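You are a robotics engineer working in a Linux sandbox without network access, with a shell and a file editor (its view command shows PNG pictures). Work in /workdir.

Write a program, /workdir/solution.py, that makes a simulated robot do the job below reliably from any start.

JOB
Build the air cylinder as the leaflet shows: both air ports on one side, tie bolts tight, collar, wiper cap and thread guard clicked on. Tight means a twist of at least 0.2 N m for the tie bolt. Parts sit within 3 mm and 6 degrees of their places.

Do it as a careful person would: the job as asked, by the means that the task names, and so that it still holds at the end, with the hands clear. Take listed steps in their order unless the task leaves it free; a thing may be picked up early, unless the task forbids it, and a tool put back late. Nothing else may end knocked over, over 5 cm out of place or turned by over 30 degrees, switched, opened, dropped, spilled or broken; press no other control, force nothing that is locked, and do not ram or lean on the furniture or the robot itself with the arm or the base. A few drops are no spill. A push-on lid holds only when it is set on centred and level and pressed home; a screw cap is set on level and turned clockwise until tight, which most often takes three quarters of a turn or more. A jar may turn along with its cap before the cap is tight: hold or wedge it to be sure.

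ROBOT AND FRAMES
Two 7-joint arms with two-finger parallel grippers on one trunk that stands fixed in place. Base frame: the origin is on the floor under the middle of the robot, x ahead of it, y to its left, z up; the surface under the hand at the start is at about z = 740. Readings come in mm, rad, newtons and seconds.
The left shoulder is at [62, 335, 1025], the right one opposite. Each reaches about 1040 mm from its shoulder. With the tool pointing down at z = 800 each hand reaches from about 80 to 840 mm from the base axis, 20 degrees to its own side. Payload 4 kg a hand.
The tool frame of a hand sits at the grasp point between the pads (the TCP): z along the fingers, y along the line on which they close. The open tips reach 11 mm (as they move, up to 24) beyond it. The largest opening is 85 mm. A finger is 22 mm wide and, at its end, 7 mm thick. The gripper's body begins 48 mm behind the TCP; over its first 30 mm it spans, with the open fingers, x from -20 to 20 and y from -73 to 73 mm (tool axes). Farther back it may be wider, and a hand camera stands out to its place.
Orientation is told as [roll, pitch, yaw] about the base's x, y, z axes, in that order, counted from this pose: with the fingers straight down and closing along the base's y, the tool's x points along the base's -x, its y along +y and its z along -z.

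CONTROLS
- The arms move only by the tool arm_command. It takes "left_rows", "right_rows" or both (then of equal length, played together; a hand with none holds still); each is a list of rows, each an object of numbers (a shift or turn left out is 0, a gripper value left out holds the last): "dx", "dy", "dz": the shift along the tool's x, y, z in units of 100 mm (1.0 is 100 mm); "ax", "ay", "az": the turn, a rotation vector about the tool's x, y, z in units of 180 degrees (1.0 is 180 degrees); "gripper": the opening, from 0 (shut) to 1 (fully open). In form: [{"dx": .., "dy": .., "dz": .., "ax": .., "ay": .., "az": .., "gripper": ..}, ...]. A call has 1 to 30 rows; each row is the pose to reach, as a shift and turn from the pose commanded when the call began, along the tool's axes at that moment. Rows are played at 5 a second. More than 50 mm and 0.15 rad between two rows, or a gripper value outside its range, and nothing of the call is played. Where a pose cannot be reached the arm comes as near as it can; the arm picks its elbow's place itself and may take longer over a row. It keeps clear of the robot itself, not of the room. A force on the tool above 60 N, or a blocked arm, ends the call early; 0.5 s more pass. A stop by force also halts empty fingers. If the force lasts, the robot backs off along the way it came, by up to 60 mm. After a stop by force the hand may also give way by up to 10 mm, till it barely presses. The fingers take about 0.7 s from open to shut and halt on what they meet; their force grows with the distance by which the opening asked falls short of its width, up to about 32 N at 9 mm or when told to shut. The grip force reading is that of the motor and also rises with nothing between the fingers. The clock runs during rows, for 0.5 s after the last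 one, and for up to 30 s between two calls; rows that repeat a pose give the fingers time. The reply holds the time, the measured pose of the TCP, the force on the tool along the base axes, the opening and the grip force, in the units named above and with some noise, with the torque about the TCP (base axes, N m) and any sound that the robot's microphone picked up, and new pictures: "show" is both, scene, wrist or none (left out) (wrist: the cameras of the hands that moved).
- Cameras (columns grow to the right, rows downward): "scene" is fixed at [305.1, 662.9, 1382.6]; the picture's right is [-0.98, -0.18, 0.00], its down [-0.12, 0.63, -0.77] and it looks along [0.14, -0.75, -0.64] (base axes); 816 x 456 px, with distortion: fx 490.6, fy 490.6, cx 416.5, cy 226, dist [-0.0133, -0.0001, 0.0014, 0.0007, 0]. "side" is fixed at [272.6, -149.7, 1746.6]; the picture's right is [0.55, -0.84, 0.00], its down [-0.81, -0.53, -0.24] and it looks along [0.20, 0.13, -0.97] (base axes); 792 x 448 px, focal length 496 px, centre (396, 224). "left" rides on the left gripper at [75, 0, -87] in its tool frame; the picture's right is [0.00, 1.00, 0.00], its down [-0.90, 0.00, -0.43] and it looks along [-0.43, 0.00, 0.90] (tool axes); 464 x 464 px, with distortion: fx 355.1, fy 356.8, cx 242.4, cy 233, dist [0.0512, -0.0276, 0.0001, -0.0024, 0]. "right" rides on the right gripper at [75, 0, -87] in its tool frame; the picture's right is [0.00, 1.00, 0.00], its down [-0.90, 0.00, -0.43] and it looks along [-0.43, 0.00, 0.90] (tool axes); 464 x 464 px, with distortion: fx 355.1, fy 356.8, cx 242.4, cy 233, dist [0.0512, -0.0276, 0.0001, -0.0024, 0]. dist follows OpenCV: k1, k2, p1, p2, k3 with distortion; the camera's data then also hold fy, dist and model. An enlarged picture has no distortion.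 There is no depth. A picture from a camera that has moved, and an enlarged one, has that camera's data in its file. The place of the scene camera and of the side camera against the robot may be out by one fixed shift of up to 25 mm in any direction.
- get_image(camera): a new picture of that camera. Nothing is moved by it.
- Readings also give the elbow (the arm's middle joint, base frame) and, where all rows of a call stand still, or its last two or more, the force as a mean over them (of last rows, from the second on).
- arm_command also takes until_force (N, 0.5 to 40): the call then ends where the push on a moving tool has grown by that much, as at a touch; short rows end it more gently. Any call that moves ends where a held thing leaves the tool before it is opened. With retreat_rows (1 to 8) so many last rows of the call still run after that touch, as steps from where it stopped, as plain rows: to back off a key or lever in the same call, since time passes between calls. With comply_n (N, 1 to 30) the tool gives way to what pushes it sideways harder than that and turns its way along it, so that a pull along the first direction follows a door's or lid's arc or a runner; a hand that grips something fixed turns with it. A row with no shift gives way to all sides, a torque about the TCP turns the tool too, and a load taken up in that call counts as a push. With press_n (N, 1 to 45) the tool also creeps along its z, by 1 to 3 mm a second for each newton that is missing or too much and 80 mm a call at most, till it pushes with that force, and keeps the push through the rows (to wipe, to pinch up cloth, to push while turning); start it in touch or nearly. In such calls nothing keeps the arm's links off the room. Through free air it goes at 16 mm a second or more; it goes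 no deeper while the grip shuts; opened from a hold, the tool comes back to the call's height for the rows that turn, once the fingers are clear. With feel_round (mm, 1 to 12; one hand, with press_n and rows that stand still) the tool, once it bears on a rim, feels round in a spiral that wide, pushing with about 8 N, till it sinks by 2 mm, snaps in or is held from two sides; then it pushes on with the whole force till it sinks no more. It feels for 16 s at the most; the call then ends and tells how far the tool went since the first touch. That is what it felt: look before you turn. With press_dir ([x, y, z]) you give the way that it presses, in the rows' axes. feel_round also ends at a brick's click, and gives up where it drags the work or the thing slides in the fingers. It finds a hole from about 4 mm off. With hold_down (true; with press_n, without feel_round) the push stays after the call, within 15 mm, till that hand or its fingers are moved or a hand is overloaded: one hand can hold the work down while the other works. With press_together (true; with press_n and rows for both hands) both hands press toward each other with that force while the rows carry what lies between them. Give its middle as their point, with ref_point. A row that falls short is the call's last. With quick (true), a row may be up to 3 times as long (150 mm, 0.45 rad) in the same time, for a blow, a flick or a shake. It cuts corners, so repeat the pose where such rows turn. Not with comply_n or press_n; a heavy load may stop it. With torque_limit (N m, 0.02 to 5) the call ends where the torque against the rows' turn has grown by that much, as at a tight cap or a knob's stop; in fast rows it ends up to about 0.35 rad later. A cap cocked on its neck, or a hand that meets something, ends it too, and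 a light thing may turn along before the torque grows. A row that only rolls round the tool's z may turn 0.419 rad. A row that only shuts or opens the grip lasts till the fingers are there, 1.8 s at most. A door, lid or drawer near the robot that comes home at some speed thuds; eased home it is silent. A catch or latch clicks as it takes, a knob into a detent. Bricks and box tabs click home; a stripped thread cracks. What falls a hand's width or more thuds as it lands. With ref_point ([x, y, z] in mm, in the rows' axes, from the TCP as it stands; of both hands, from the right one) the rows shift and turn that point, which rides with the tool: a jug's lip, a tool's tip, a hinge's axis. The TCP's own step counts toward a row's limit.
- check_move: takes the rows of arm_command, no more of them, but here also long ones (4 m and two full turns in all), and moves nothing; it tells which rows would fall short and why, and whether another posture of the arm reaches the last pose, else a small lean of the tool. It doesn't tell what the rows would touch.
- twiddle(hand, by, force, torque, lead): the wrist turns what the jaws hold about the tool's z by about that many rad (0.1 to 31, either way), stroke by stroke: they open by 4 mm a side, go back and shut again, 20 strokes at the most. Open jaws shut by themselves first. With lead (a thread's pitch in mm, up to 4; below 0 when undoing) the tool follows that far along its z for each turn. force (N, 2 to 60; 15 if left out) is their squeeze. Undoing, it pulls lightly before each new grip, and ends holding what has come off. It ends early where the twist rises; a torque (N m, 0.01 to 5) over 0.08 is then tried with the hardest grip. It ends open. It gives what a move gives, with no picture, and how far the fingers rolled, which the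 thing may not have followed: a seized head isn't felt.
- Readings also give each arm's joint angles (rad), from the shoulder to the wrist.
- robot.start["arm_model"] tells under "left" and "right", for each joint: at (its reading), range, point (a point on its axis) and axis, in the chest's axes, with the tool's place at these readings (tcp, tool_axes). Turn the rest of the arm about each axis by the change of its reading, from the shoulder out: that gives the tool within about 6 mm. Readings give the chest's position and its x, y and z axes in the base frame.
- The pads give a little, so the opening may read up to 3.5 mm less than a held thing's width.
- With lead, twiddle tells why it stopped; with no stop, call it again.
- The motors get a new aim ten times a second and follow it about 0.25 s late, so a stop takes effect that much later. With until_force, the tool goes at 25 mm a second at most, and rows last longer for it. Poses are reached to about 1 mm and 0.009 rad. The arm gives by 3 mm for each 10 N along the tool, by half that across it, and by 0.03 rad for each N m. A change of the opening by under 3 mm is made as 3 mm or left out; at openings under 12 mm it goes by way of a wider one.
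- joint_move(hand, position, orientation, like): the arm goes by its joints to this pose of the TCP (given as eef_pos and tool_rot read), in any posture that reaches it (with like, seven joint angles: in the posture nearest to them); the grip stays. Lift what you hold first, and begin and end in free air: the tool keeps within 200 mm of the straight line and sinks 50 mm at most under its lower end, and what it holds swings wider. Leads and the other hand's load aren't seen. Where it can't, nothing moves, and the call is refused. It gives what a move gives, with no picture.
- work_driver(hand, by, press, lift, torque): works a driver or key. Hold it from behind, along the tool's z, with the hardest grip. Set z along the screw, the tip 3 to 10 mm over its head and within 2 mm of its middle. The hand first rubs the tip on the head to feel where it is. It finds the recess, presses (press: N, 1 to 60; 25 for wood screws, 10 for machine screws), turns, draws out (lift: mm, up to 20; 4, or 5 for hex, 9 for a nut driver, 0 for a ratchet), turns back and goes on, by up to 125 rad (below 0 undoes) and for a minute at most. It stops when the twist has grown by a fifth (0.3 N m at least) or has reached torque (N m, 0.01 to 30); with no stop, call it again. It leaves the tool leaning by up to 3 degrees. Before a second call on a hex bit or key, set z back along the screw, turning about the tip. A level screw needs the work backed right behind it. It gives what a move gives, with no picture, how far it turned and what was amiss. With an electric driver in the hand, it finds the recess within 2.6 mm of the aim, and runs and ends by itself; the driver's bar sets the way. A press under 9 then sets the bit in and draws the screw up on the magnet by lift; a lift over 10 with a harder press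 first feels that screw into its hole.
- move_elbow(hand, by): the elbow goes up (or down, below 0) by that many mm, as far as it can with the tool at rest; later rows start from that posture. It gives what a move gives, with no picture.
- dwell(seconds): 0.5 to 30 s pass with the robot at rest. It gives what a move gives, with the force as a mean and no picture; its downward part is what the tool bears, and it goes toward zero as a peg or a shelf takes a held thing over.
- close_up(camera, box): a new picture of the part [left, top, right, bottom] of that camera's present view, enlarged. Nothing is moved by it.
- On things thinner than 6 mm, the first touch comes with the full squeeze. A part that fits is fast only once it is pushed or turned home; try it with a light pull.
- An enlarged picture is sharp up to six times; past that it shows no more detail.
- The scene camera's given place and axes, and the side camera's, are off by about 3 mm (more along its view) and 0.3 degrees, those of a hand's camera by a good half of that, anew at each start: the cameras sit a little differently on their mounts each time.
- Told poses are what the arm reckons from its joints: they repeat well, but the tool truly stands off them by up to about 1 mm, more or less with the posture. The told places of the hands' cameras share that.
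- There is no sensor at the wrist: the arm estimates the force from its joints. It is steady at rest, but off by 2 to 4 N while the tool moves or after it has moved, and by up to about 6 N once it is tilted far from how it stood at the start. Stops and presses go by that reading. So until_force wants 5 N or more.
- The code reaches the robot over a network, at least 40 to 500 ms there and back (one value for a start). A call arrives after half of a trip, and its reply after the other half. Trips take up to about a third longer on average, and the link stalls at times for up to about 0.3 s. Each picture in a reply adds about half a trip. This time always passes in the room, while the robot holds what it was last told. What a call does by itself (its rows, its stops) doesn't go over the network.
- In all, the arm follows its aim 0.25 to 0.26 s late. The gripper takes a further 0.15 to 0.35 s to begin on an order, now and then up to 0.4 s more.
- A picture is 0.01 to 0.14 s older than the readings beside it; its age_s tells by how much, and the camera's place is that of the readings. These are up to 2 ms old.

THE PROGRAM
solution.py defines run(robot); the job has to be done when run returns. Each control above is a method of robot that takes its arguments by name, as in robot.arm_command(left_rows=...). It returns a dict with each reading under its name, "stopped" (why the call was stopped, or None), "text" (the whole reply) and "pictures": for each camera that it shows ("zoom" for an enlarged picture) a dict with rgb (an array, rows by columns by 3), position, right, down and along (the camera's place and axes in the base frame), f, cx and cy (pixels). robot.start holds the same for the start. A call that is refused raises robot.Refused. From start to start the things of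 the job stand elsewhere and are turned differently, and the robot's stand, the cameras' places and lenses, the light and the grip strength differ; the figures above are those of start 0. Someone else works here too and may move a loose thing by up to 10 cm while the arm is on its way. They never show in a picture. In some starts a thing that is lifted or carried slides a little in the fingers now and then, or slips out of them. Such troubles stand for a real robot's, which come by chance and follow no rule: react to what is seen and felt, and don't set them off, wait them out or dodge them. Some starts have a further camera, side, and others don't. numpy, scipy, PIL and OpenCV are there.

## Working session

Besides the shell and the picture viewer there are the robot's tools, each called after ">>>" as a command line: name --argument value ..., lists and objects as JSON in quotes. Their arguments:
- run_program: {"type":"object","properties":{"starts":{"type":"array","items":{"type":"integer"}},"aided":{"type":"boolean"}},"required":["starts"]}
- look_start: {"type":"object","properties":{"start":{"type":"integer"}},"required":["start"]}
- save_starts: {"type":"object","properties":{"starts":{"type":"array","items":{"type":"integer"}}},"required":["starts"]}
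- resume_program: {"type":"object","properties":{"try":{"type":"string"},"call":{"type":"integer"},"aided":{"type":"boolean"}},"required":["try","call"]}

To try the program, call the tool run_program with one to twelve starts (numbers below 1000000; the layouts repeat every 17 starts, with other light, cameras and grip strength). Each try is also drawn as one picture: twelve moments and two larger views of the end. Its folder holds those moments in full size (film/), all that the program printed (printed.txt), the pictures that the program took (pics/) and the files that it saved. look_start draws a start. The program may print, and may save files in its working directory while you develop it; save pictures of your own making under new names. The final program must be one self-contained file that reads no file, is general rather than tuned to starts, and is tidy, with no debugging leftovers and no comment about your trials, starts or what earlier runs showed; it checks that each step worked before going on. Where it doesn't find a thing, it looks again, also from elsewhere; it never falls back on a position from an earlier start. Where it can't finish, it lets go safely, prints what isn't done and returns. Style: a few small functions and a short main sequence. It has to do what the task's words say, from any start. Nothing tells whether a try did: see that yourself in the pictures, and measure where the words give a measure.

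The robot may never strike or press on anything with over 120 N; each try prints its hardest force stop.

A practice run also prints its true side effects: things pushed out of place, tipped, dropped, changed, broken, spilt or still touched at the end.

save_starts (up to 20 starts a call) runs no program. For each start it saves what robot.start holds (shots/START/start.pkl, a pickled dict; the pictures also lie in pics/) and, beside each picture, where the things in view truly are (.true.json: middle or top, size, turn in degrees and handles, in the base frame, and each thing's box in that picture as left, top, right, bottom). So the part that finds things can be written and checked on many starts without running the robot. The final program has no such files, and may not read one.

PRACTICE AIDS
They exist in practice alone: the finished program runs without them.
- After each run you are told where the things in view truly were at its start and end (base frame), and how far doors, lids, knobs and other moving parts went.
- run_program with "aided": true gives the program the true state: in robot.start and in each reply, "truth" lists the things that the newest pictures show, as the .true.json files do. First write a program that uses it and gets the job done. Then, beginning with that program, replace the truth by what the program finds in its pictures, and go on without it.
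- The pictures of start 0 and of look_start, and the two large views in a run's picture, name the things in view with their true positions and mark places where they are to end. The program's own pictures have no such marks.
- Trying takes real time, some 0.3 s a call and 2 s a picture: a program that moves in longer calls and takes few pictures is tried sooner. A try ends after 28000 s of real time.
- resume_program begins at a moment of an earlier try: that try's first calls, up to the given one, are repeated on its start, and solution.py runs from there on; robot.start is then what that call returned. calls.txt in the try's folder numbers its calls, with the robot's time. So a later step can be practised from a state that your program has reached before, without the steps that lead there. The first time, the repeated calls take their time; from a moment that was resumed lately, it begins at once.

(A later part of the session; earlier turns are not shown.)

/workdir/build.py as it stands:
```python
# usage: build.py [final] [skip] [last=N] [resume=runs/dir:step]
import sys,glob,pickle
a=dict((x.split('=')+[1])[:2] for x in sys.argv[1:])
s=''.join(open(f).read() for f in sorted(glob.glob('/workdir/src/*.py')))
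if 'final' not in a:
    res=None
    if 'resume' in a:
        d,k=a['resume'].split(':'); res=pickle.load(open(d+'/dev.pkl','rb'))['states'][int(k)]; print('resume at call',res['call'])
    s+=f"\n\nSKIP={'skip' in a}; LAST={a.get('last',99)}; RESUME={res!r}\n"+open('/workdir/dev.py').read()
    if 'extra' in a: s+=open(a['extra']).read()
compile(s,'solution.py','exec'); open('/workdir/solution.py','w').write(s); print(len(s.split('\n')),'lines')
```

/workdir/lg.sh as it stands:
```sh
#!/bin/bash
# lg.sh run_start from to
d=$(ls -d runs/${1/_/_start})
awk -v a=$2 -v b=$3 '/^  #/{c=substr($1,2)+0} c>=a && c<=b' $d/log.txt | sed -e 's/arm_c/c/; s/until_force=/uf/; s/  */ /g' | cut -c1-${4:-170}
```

```bash
cd /workdir && ./lg.sh 068_152 100 345 210 | grep -v "get_image\| n2 uf12" | cut -c1-210
```

```text
 #100 c r t303.0 n2 p[557.8, -14.0, 827.8] F[-1.3, 0.8, -0.1] w24.8
>> inspect 
 #101 c r t305.0 n5 p[558.7, -13.9, 971.4] F[-0.8, 0.7, 0.5] w24.8
 #102 joint r t306.9 n0 p[557.1, -59.1, 973.6] F[-1.1, 0.9, -0.8] w24.8
 #103 c r t311.6 n4 uf12 p[557.1, -59.1, 881.0] F[-0.4, -0.2, 0.5] w85.3
 #104 close_up right
 fit base [557.16 -14.09 740.08] moved [-0.11 0.01 0.08] rot [ 0. 0. 89.2] score 0.85 col 0.55 vis 1.00
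 #105 close_up right
 fit barrel seal [556.93 -14.05 774.79] moved [-0.13 0.44 -0.71] rot [ 0.3 -0.1 89.6] score 0.72 col 0.94 vis 1.00
<< inspect (array([-0.23, 0.04, 0.79]), array([ 0.3, -0.1, 0.4]))
 judged 0.65 dz 1.5 col 0.92 vis 1.00
==== step 2 mount ('bumper ring', 40) call 105 t 311.6 real 171
<< best_plan cost 1.2 0s
 #106 c r t314.5 n4 p[556.4, -59.1, 973.4] F[-1.0, 0.1, -0.1] w85.3
 #107 joint r t320.6 n0 p[239.7, -330.4, 1120.1] F[-0.2, 1.1, 1.2] w85.3
 #109 joint l t326.6 n0 p[579.5, 24.5, 973.6] F[0.2, 1.8, 1.0] w85.3
 #110 c l t331.5 n4 uf12 p[579.4, 25.3, 873.3] F[0.0, 0.4, 0.1] w85.3
 #111 close_up left
 fit base [556.75 -14.02 740.55] moved [-0.42 0.07 0.55] rot [-0. -0. 89.3] score 0.82 col 0.83 vis 0.48
>> pick bumper ring [714.27 136.87 740. ] left cost 1.2 lean 0.0 rise 0
 #112 c l t333.5 n4 p[579.8, 25.2, 973.9] F[-0.1, 1.1, -0.3] w85.3
 #113 joint l t336.1 n0 p[714.6, 137.2, 970.1] F[-0.1, 0.4, 0.5] w85.3
 #118 close_up left
 fit bumper ring [721.92 128.62 740. ] moved [ 7.65 -8.25 0. ] rot [-0. -0. 0.] score 0.00 col 0.06 vis 0.98
!! Trouble: the bumper ring is not where it was
>> survey 
 #119 c l t348.4 n2 p[714.4, 136.8, 852.3] F[1.6, -0.7, 1.8] w54.4
 #120 c l t349.6 n2 p[714.3, 137.2, 892.9] F[-0.6, 2.0, 1.2] w54.4
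 #121 c l t350.7 n2 p[714.3, 136.7, 931.6] F[-0.4, 2.6, 1.6] w54.4
 #122 c l t351.8 n2 p[714.2, 136.5, 971.6] F[1.4, 1.6, 1.3] w54.4
 #123 joint l t357.2 n0 p[239.7, 330.0, 1120.2] F[1.0, 0.5, -1.1] w54.4
 #125 joint l t361.8 n0 p[419.6, 179.5, 1079.0] F[0.1, 2.5, 1.6] w85.3
 #128 joint l t366.1 n0 p[669.7, 180.1, 1079.4] F[0.2, 1.7, 1.9] w85.3
 #131 joint l t370.9 n0 p[419.8, -80.1, 1079.6] F[1.3, 3.6, 1.4] w85.3
 #134 joint l t376.7 n0 p[240.1, 330.0, 1119.4] F[0.1, 0.0, 0.1] w85.3
 #136 joint r t381.0 n0 p[670.1, -99.8, 1078.2] F[-2.4, 0.4, -0.7] w85.3
 #139 joint r t385.1 n0 p[689.7, -360.8, 1078.9] F[-1.8, 0.0, -0.7] w85.3
 #142 joint r t389.5 n0 p[419.8, -349.9, 1079.0] F[-1.0, -0.5, -0.5] w85.3
<< survey missing [] rack [668. -87. 740.] base [557. -14. 740.] 0.00; barrel seal [557. -14. 774.] 0.00; tie bolt [ 668. -162. 746.] 0.00; tie bolt [ 668. -218. 746.] 0.00; tie bolt [ 666. -273. 746.] 0.00; ti
>> inspect 
 #145 joint r t398.6 n0 p[556.8, -59.6, 973.6] F[-2.3, -0.2, -0.8] w85.3
 #146 c r t402.8 n4 uf12 p[556.7, -58.8, 890.6] F[-0.5, 0.8, 0.4] w85.3
 #147 close_up right
 fit base [557.18 -14.01 740.24] moved [0.44 0.01 0.24] rot [ 0. -0. 89.2] score 0.91 col 0.88 vis 0.48
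 #148 close_up right
 fit bumper ring [556.98 -13.15 780.06] moved [0.2 0.36 0.06] rot [-2.9 -0.5 89.4] score 0.35 col 0.08 vis 1.00
 fit bumper ring [555.21 -17.46 782.95] moved [-0.08 -0.95 -0.05] rot [ 3.6 -16.1 -179.1] score 0.35 col 0.08 vis 1.00
 #149 c r t407.0 n4 p[556.6, -59.5, 974.0] F[-1.1, -0.3, -0.4] w85.3
 #150 joint r t416.7 n0 p[534.5, 25.0, 973.5] F[-2.3, 0.4, 1.2] w85.3
 #151 c r t421.0 n4 uf12 p[534.1, 25.2, 891.2] F[-1.6, 0.7, 1.8] w85.3
 #152 close_up right
 fit base [556.83 -13.7 740.08] moved [-0.35 0.31 0.08] rot [ 0. -0. 89.1] score 0.84 col 0.77 vis 0.48
 #153 close_up right
 fit bumper ring [556.69 -13.73 823.08] moved [ 0.26 0.66 -0.42] rot [ 4.1 1.3 89.1] score 0.12 col 0.26 vis 1.00
 fit bumper ring [556.18 -12.59 823.9 ] moved [0.35 1.5 1.9 ] rot [ 5.2 2.9 -44.3] score 0.12 col 0.27 vis 1.00
<< inspect None
 judged 0.04 dz 42.0 col 0.28 vis 1.00
 #154 c r t425.2 n4 p[534.5, 25.0, 974.4] F[-2.3, 0.7, 1.1] w85.3
 #155 joint r t429.7 n0 p[240.0, -330.5, 1119.8] F[-0.4, 0.1, 0.3] w85.3
 #157 joint l t437.6 n0 p[650.8, 149.1, 972.3] F[1.4, 1.7, 1.2] w85.3
 #158 c l t440.5 n3 uf12 p[650.6, 149.4, 921.1] F[-0.9, 3.6, 1.1] w85.3
 #159 close_up left
 #160 c l t442.3 n3 p[650.4, 148.5, 972.6] F[0.6, 1.6, 0.5] w85.3
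 #161 joint l t454.3 n0 p[682.6, 270.3, 971.8] F[0.8, 1.5, 0.2] w85.3
 #162 c l t457.2 n3 uf12 p[682.8, 270.0, 921.4] F[-0.3, 0.6, 0.4] w85.3
 #163 close_up left
 #164 c l t459.0 n3 p[682.6, 270.4, 972.0] F[-0.7, 3.1, 1.0] w85.3
 #165 joint l t465.5 n0 p[736.2, 190.9, 972.0] F[1.4, 2.2, 1.3] w85.3
 #167 close_up left
<< identify bumper ring near [701. 200. 744.] views 3 score 0.86 (array([701.37, 198.91, 744. ]), array([0., 0., 1.])) 3s
<< best_plan cost 0.2 0s
 #168 c l t473.1 n2 p[736.1, 191.3, 970.7] F[1.0, 1.5, 0.9] w85.3
 #169 joint l t478.2 n0 p[579.9, 25.5, 973.1] F[-0.2, 2.0, -0.3] w85.3
 #170 c l t483.9 n4 uf12 p[579.2, 25.7, 873.4] F[1.4, 1.6, 0.7] w85.3
 #171 close_up left
 fit base [556.72 -13.8 740.26] moved [-0.11 -0.1 0.26] rot [-0. -0. 89.3] score 0.82 col 0.90 vis 0.48
>> pick bumper ring [701.37 198.91 740. ] left cost 0.2 lean 0.0 rise 0
 #172 c l t485.8 n4 p[579.7, 24.9, 973.7] F[0.7, 2.6, -2.0] w85.3
 #173 joint l t487.9 n0 p[701.7, 199.0, 970.2] F[0.4, 1.7, 0.5] w85.3
 #174 c l t495.1 n5 uf12 p[701.4, 198.8, 813.6] F[1.1, 0.7, 0.6] w54.4
 #175 close_up left
 fit bumper ring [701.62 199.1 740.22] moved [0.25 0.18 0.22] rot [0. 0. 0.] score 0.69 col 0.86 vis 1.00
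 #176 c l t496.7 n2 p[701.5, 198.7, 804.6] F[1.9, 0.4, -0.5] w54.4
 #177 c l t499.8 n12 uf6 p[701.8, 198.9, 764.0] F[0.5, 1.7, 1.9] w54.4
 #178 c l t501.9 n4 p[701.9, 198.8, 765.6] F[1.7, 2.1, 3.6] w32.8
 #179 c l t503.9 n6 p[701.7, 199.1, 784.3] F[0.2, 2.3, -1.2] w32.4
 #180 c l t505.4 n4 p[702.1, 199.4, 814.0] F[0.6, 2.1, 0.1] w32.4
>> put goal [556.72 -13.8 780. ] entry 785
 #181 c l t506.6 n2 p[701.9, 199.2, 825.9] F[0.4, -0.5, 1.6] w32.4
 #182 c l t507.7 n2 p[701.5, 198.7, 850.2] F[1.0, 2.1, 1.8] w32.4
 #183 c l t508.8 n2 p[702.0, 198.6, 876.3] F[1.9, 1.3, -0.4] w32.4
 #184 joint l t515.3 n0 p[556.0, -13.9, 875.5] F[1.7, 0.0, 1.5] w32.4
 #185 c l t518.4 n3 uf12 p[556.8, -13.6, 822.8] F[2.6, 0.9, 0.0] w32.4
>> measure_load 
 #186 close_up left
 fit bumper ring [556.18 -12.68 795.84] moved [-1.08 0.93 -1.58] rot [ 1. -0. -130.2] score 0.67 col 0.67 vis 0.90
<< load [-0.78 0.68 26.96] world tilt [ 1. -0. -135.5]
 #187 close_up left
 fit base [556.19 -14.66 739.88] moved [-0.53 -0.86 -0.12] rot [ 0. 0. 89.2] score 0.83 col 0.55 vis 0.27
 #188 c l t520.7 n2 p[557.0, -15.5, 818.3] F[-0.1, 1.5, -0.2] w32.4
 #189 c l t522.0 n3 uf6 p[556.8, -15.2, 813.0] F[1.5, 0.3, 1.9] w32.4
 #190 c l t524.1 n4 p[556.6, -15.2, 813.4] F[1.2, 1.6, 1.0] w54.4
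 #191 c l t525.9 n5 p[556.6, -15.3, 839.0] F[0.7, 2.7, -0.8] w54.4
>> inspect 
 #192 c l t527.9 n5 p[556.7, -14.9, 971.6] F[0.3, 2.1, 0.0] w54.4
 #193 joint l t531.6 n0 p[512.5, -26.1, 973.4] F[1.2, 2.5, -0.1] w54.4
 #194 c l t535.9 n4 uf12 p[512.8, -26.7, 890.9] F[1.3, 2.8, 1.8] w85.3
 #195 close_up left
 fit base [555.83 -14.61 740.43] moved [-0.36 0.05 0.43] rot [-0. -0. 89.3] score 0.81 col 0.79 vis 0.48
 #196 close_up left
 fit bumper ring [556.49 -15.57 782.79] moved [ 0.46 -0.26 -0.21] rot [ 6. 4.1 89.1] score 0.76 col 0.99 vis 1.00
 #197 c l t538.6 n4 p[513.0, -26.2, 974.0] F[1.7, 1.8, -0.5] w85.3
 #198 joint l t549.1 n0 p[578.3, 24.3, 973.4] F[1.5, 1.6, -0.7] w85.3
 #199 c l t553.3 n4 uf12 p[578.5, 24.1, 890.9] F[2.4, 1.8, -0.2] w85.3
 #200 close_up left
 fit base [556.64 -14.04 740.48] moved [0.81 0.57 0.48] rot [-0. -0. 89.3] score 0.82 col 0.78 vis 0.48
 #201 close_up left
 fit bumper ring [557.3 -14.97 782.87] moved [-0.14 -0.53 -0.13] rot [ 6.4 3.6 88.9] score 0.73 col 0.92 vis 1.00
<< inspect (array([-0.14, -1.53, 2.79]), array([6. , 4.1, 0.3]))
 judged 0.49 dz 3.0 col 0.99 vis 1.00
>> press_home 
 #202 c l t556.0 n4 p[578.7, 24.1, 973.9] F[0.3, 1.7, -2.2] w85.3
 #203 joint l t557.7 n0 p[556.5, -14.0, 970.6] F[0.8, 1.9, -0.7] w85.3
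 #204 c l t564.1 n5 uf12 p[556.5, -14.3, 835.1] F[1.0, 0.7, 0.9] w38.5
 #205 c l t566.0 n4 p[556.5, -14.3, 835.2] F[0.9, 0.7, 1.0] w27.4
 #206 c l t568.8 n10 uf6 p[556.3, -13.3, 815.4] F[1.0, 1.9, 0.9] w27.7 STOP stopped in row 10 (left hand): the force on the tool changed by as muc
 #207 c l t571.3 n9 press_n=33 p[556.8, -14.1, 814.1] F[-7.9, 7.6, 32.3] w29.5
 #208 c l t572.6 n3 p[556.5, -13.6, 814.5] F[-1.9, 4.3, 11.8] w28.4
 #209 c l t573.8 n3 p[556.5, -14.3, 822.3] F[0.2, 2.6, 0.9] w27.4 STOP stopped in row 3 (left hand): the held thing left the tool; the comman
 #210 c l t574.9 n2 p[556.9, -14.2, 829.5] F[1.4, 1.3, -0.5] w27.4
 #211 c l t576.9 n4 p[556.8, -14.3, 829.3] F[1.4, 1.3, -0.5] w38.5
>> inspect 
 #212 c l t578.8 n5 p[556.8, -14.0, 971.1] F[1.1, -0.2, 0.1] w38.5
 #213 joint l t588.5 n0 p[513.8, -25.7, 973.3] F[1.8, 1.5, 0.6] w38.5
 #214 c l t592.7 n4 uf12 p[513.5, -25.5, 891.1] F[1.7, 1.6, 0.4] w85.3
 #215 close_up left
 fit base [555.82 -14.75 740.38] moved [-0.82 -0.71 0.38] rot [-0. -0. 89.2] score 0.81 col 0.89 vis 0.48
 #216 close_up left
 fit bumper ring [556.63 -14.86 781.63] moved [ 0.01 -0.01 0.13] rot [ 4.7 2.6 88.8] score 0.75 col 1.00 vis 1.00
 #217 c l t595.4 n4 p[513.3, -25.7, 973.5] F[1.3, 0.7, 0.5] w85.3
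 #218 joint l t605.9 n0 p[578.5, 24.6, 973.4] F[-1.3, 1.3, -1.3] w85.3
 #219 c l t610.2 n4 uf12 p[578.5, 24.3, 890.5] F[0.5, 2.1, 0.6] w85.3
 #220 close_up left
 fit base [556.9 -14.15 740.34] moved [1.08 0.6 0.34] rot [-0. -0. 89.2] score 0.82 col 0.78 vis 0.48
 #221 close_up left
 fit bumper ring [556.95 -14.81 781.91] moved [-0.15 0.04 0.41] rot [ 4.9 2.7 89.1] score 0.74 col 0.92 vis 1.00
<< inspect (array([-0.27, -0.72, 1.63]), array([ 4.7, 2.6, -0.2]))
 judged 0.57 dz 1.5 col 1.00 vis 1.00
!! Trouble: the bumper ring is not home
>> survey 
 #222 c l t612.8 n4 p[578.5, 24.2, 973.7] F[2.7, 1.0, -0.9] w85.3
 #223 joint l t617.7 n0 p[240.1, 329.7, 1120.4] F[1.4, 0.6, 0.6] w85.3
 #225 joint l t621.6 n0 p[369.4, 239.6, 1079.4] F[1.8, 2.7, 0.5] w85.3
 #228 joint l t625.7 n0 p[620.3, 239.7, 1079.5] F[-0.4, 2.7, -0.3] w85.3
 #231 joint l t631.0 n0 p[369.5, -20.2, 1079.4] F[1.6, 1.1, 0.2] w85.3
 #234 joint l t637.0 n0 p[240.1, 329.8, 1120.5] F[1.7, 1.5, -0.6] w85.3
 #236 joint r t641.2 n0 p[619.8, -39.0, 1079.2] F[-1.3, -1.1, -0.4] w85.3
 #239 joint r t645.3 n0 p[639.6, -300.4, 1079.6] F[-2.2, 0.5, -0.4] w85.3
 #242 joint r t649.4 n0 p[369.5, -290.2, 1079.1] F[-1.1, 0.0, -1.1] w85.3
<< survey missing ['bumper ring'] rack [668. -87. 740.] base [557. -14. 740.] 0.00; barrel seal [557. -14. 774.] 0.00; tie bolt [ 666. -161. 746.] 0.00; tie bolt [ 667. -218. 746.] 0.00; tie bolt [ 667. -274. 7
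>> inspect 
 #245 joint r t662.8 n0 p[557.2, -58.8, 973.1] F[-0.6, -0.9, -0.5] w85.3
 #246 c r t667.0 n4 uf12 p[556.2, -59.9, 890.6] F[-0.7, 0.5, 0.2] w85.3
 #247 close_up right
 fit base [557.39 -14. 740.2 ] moved [0.49 0.14 0.2 ] rot [ 0. -0. 89.2] score 0.91 col 0.80 vis 0.48
 #248 close_up right
 fit bumper ring [557.51 -14.77 782.48] moved [-0.08 -0.97 0.98] rot [ 4.5 2.7 89.4] score 0.74 col 0.93 vis 1.00
 #249 c r t669.7 n4 p[556.5, -59.4, 973.4] F[-0.3, -0.7, -0.4] w85.3
 #250 joint r t679.4 n0 p[534.7, 24.7, 973.8] F[-1.8, 1.2, 0.1] w85.3
 #251 c r t683.7 n4 uf12 p[535.0, 24.7, 890.7] F[-1.0, -0.4, 0.8] w85.3
 #252 close_up right
 fit base [557.08 -13.61 740.31] moved [-0.31 0.39 0.31] rot [ 0. -0. 89.2] score 0.83 col 0.77 vis 0.48
 #253 close_up right
 fit bumper ring [557.31 -14.05 782.1 ] moved [-0.27 0.27 0.6 ] rot [ 5.1 2.8 89. ] score 0.72 col 0.58 vis 1.00
<< inspect (array([ 0.44, -1.15, 2.48]), array([4.5, 2.7, 0.4]))
 judged 0.54 dz 1.5 col 0.92 vis 1.00
 #254 c r t686.4 n4 p[535.0, 24.9, 973.8] F[-0.9, -0.1, -0.6] w85.3
 #255 joint r t696.5 n0 p[558.1, -87.2, 971.7] F[-0.3, 0.0, 0.1] w85.3
 #257 close_up right
 #258 c r t699.4 n2 p[557.4, -87.3, 971.9] F[-0.3, 1.9, -0.2] w85.3
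 #259 joint r t709.0 n0 p[538.5, 54.6, 972.0] F[0.2, 0.8, 1.0] w85.3
 #261 close_up right
 #262 c r t711.8 n2 p[538.6, 54.8, 971.5] F[-1.3, 0.2, -0.5] w85.3
 #263 joint r t715.8 n0 p[451.7, -15.0, 973.8] F[-0.6, 0.1, 0.7] w85.3
 #265 close_up right
<< identify bumper ring near [558. -15. 786.] views 3 score 0.60 (array([557.36, -14.23, 785.96]), array([ 0.05, -0.1 , 0.99])) 3s
<< best_plan cost 0.5 0s
>> pick bumper ring [557.15 -13.85 781.98] right cost 0.5 lean 0.11 rise 0
 #266 c r t722.2 n2 p[451.3, -15.1, 974.2] F[-1.5, -0.2, -1.1] w85.3
 #267 joint r t733.8 n0 p[558.5, -16.1, 971.5] F[0.3, 0.4, 0.0] w85.3
 #268 c r t739.4 n4 uf12 p[558.2, -15.9, 855.9] F[-0.8, 0.4, 0.6] w54.4
 #269 close_up right
 fit bumper ring [557.28 -14.4 782.01] moved [ 0.12 -0.55 0.03] rot [ 5.5 2.9 57.4] score 0.64 col 0.91 vis 1.00
 #270 c r t741.0 n2 p[558.4, -16.8, 845.8] F[-0.3, 1.3, -0.1] w54.4
 #271 c r t744.1 n12 uf6 p[558.4, -16.5, 805.8] F[-0.2, 0.9, 0.9] w54.4
 #272 c r t746.0 n4 p[558.5, -16.7, 805.7] F[0.0, 0.8, 0.8] w39.6
 #273 c r t747.9 n4 p[558.4, -16.7, 805.7] F[-0.1, 0.7, 0.7] w54.7
!! Trouble: the fingers missed the bumper ring
>> survey 
 #274 c r t749.9 n6 p[558.7, -16.7, 972.2] F[-1.0, 0.9, 0.1] w54.7
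 #275 joint r t755.3 n0 p[239.9, -329.7, 1120.1] F[-0.3, -0.5, -0.1] w54.7
 #277 joint l t760.5 n0 p[440.6, 129.5, 1079.3] F[0.1, 1.5, -0.2] w85.3
 #280 joint l t764.8 n0 p[689.7, 129.9, 1079.0] F[0.9, 2.7, 0.9] w85.3
 #283 joint l t769.3 n0 p[439.5, -129.7, 1079.5] F[0.4, 0.2, 1.2] w85.3
 #286 joint l t775.1 n0 p[240.1, 329.7, 1120.3] F[0.8, 1.5, -0.5] w85.3
 #288 joint r t779.5 n0 p[689.6, -149.9, 1079.1] F[-2.4, -0.5, -0.7] w85.3
 #291 joint r t783.6 n0 p[710.1, -410.3, 1078.7] F[-3.1, 0.0, -0.8] w85.3
 #294 joint r t788.0 n0 p[439.7, -399.9, 1079.6] F[-0.9, 0.4, -0.1] w85.3
<< survey missing ['bumper ring', 'tie bolt'] rack [668. -87. 740.] base [557. -14. 740.] 0.00; barrel seal [557. -14. 774.] 0.00; tie bolt [ 666. -162. 746.] 0.00; tie bolt [ 667. -218. 746.] 0.00; tie bolt [ 
>> inspect 
 #297 joint r t797.7 n0 p[557.1, -58.4, 973.1] F[-0.3, -1.1, -0.7] w85.3
 #298 c r t802.0 n4 uf12 p[557.0, -58.5, 891.1] F[-1.1, 0.7, 0.1] w85.3
 #299 close_up right
 fit base [557.39 -14.14 739.97] moved [ 0.31 -0.52 -0.03] rot [ 0. -0. 89.2] score 0.90 col 0.78 vis 0.48
 #300 close_up right
 fit bumper ring [557.34 -14.53 780.31] moved [ 0.05 -0.29 0.31] rot [ 0.4 -0.1 89.2] score 0.77 col 0.81 vis 1.00
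<< inspect (array([-0.05, -0.39, 0.31]), array([ 0.4, -0.1, -0. ]))
 judged 0.62 dz 0.0 col 0.81 vis 1.00
==== step 3 mount ('piston rod', 24.5) call 300 t 802.0 real 413
<< best_plan cost inf 0s
<< plan_aside piston rod cost 4.3 (array([568., 195., 764.]), array([-1., 0., 0.]), 16) 2s
>> set_aside 
>> pick piston rod [ 724.46 -404.83 762. ] right cost 4.3 lean 0.15 rise 0
 #301 c r t806.3 n4 p[557.1, -59.0, 973.1] F[-1.7, 0.8, -0.5] w85.3
 #302 joint r t812.7 n0 p[806.0, -403.6, 972.1] F[-1.6, 0.1, 0.5] w85.3
 #307 close_up right
 fit piston rod [ 721.74 -405.87 763.99] moved [-2.72 -1.04 1.99] rot [ -1.3 56.9 102.2] score 0.41 col 0.73 vis 0.96
 #308 c r t823.3 n2 p[802.8, -404.4, 832.1] F[-1.2, 0.0, 0.4] w29.5
 #309 c r t827.4 n17 uf6 p[803.4, -404.1, 771.8] F[-0.7, -0.2, 0.9] w29.5
 #310 c r t829.4 n4 p[803.3, -404.1, 772.0] F[-2.0, -0.3, 3.0] w15.5
 #311 c r t831.3 n6 p[803.3, -404.1, 792.6] F[-1.4, 0.9, -5.4] w15.5
 #312 c r t833.0 n5 p[803.3, -404.4, 841.9] F[-0.8, 0.2, -3.9] w15.5
>> put goal [568. 195. 764.] entry 764
 #313 c r t834.2 n2 p[803.2, -404.3, 850.4] F[-1.8, 0.8, -4.3] w15.5
 #314 c r t835.3 n2 p[803.7, -404.5, 876.0] F[-0.9, 0.5, -3.1] w15.5
 #315 c r t836.5 n2 p[803.7, -404.7, 900.5] F[-1.5, 0.8, -3.3] w15.5
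 #316 c r t837.6 n2 p[804.1, -404.1, 925.3] F[-1.0, 0.6, -2.7] w15.5
 #317 c r t838.8 n2 p[803.9, -404.3, 942.7] F[-1.4, 0.1, -2.9] w15.5
 #318 c r t839.9 n2 p[804.0, -404.2, 961.4] F[-2.0, 0.8, -2.4] w15.5
 #319 c r t841.0 n2 p[804.0, -404.5, 979.1] F[-1.4, 0.6, -3.6] w15.5
 #320 c r t842.1 n2 p[803.5, -404.4, 996.3] F[-1.4, 0.4, -4.0] w15.5
 #321 joint r t849.6 n0 p[487.9, 190.5, 1000.0] F[-0.9, 0.8, -3.8] w15.5
 #322 c r t852.6 n3 uf12 p[487.8, 190.8, 948.0] F[-0.1, 0.7, -3.7] w15.5
 #323 c r t855.6 n3 uf12 p[487.8, 190.6, 896.5] F[-0.6, 1.5, -3.5] w15.5
 #324 c r t858.6 n3 uf12 p[487.4, 190.8, 843.9] F[-0.8, 0.7, -2.9] w15.5
 #325 c r t861.6 n3 uf12 p[487.6, 190.6, 792.6] F[0.4, 0.6, -2.9] w15.5
 #326 c r t862.7 n2 p[487.8, 189.9, 785.1] F[0.0, 1.9, -3.4] w15.5
 #327 c r t864.3 n4 uf6 p[487.2, 190.0, 777.8] F[-0.9, 1.0, -3.4] w15.5
 #328 c r t866.2 n4 p[487.7, 190.2, 777.9] F[-0.1, 0.2, -1.3] w29.9
 #329 c r t867.9 n5 p[487.6, 190.4, 802.8] F[-0.3, 1.2, -1.3] w29.9
 #330 c r t870.1 n6 p[487.8, 190.6, 986.6] F[-0.8, 1.1, -0.1] w29.9
 #331 joint r t883.9 n0 p[498.9, 124.9, 971.9] F[-1.0, 1.0, -0.1] w29.9
 #333 close_up right
 #334 c r t887.6 n2 p[499.1, 124.8, 972.5] F[-2.2, 0.7, -0.3] w85.3
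 #335 joint r t896.3 n0 p[480.5, 230.6, 972.1] F[-1.6, -0.3, -0.5] w85.3
 #340 close_up right
 #341 c r t902.4 n2 p[480.1, 230.2, 957.4] F[-1.4, 0.6, -1.0] w85.3
 #342 c r t903.5 n2 p[480.2, 230.2, 961.7] F[-1.1, 0.2, -1.4] w85.3
 #343 c r t904.7 n2 p[480.0, 230.4, 966.8] F[-0.7, 0.3, -1.5] w85.3
 #344 c r t905.8 n2 p[479.9, 230.2, 971.8] F[-1.4, 0.1, -0.9] w85.3
 #345 joint r t912.0 n0 p[387.9, 142.2, 973.3] F[-1.4, 0.7, -0.7] w85.3
```

```bash
cd /workdir && python3 build.py
```

```text
2086 lines
```

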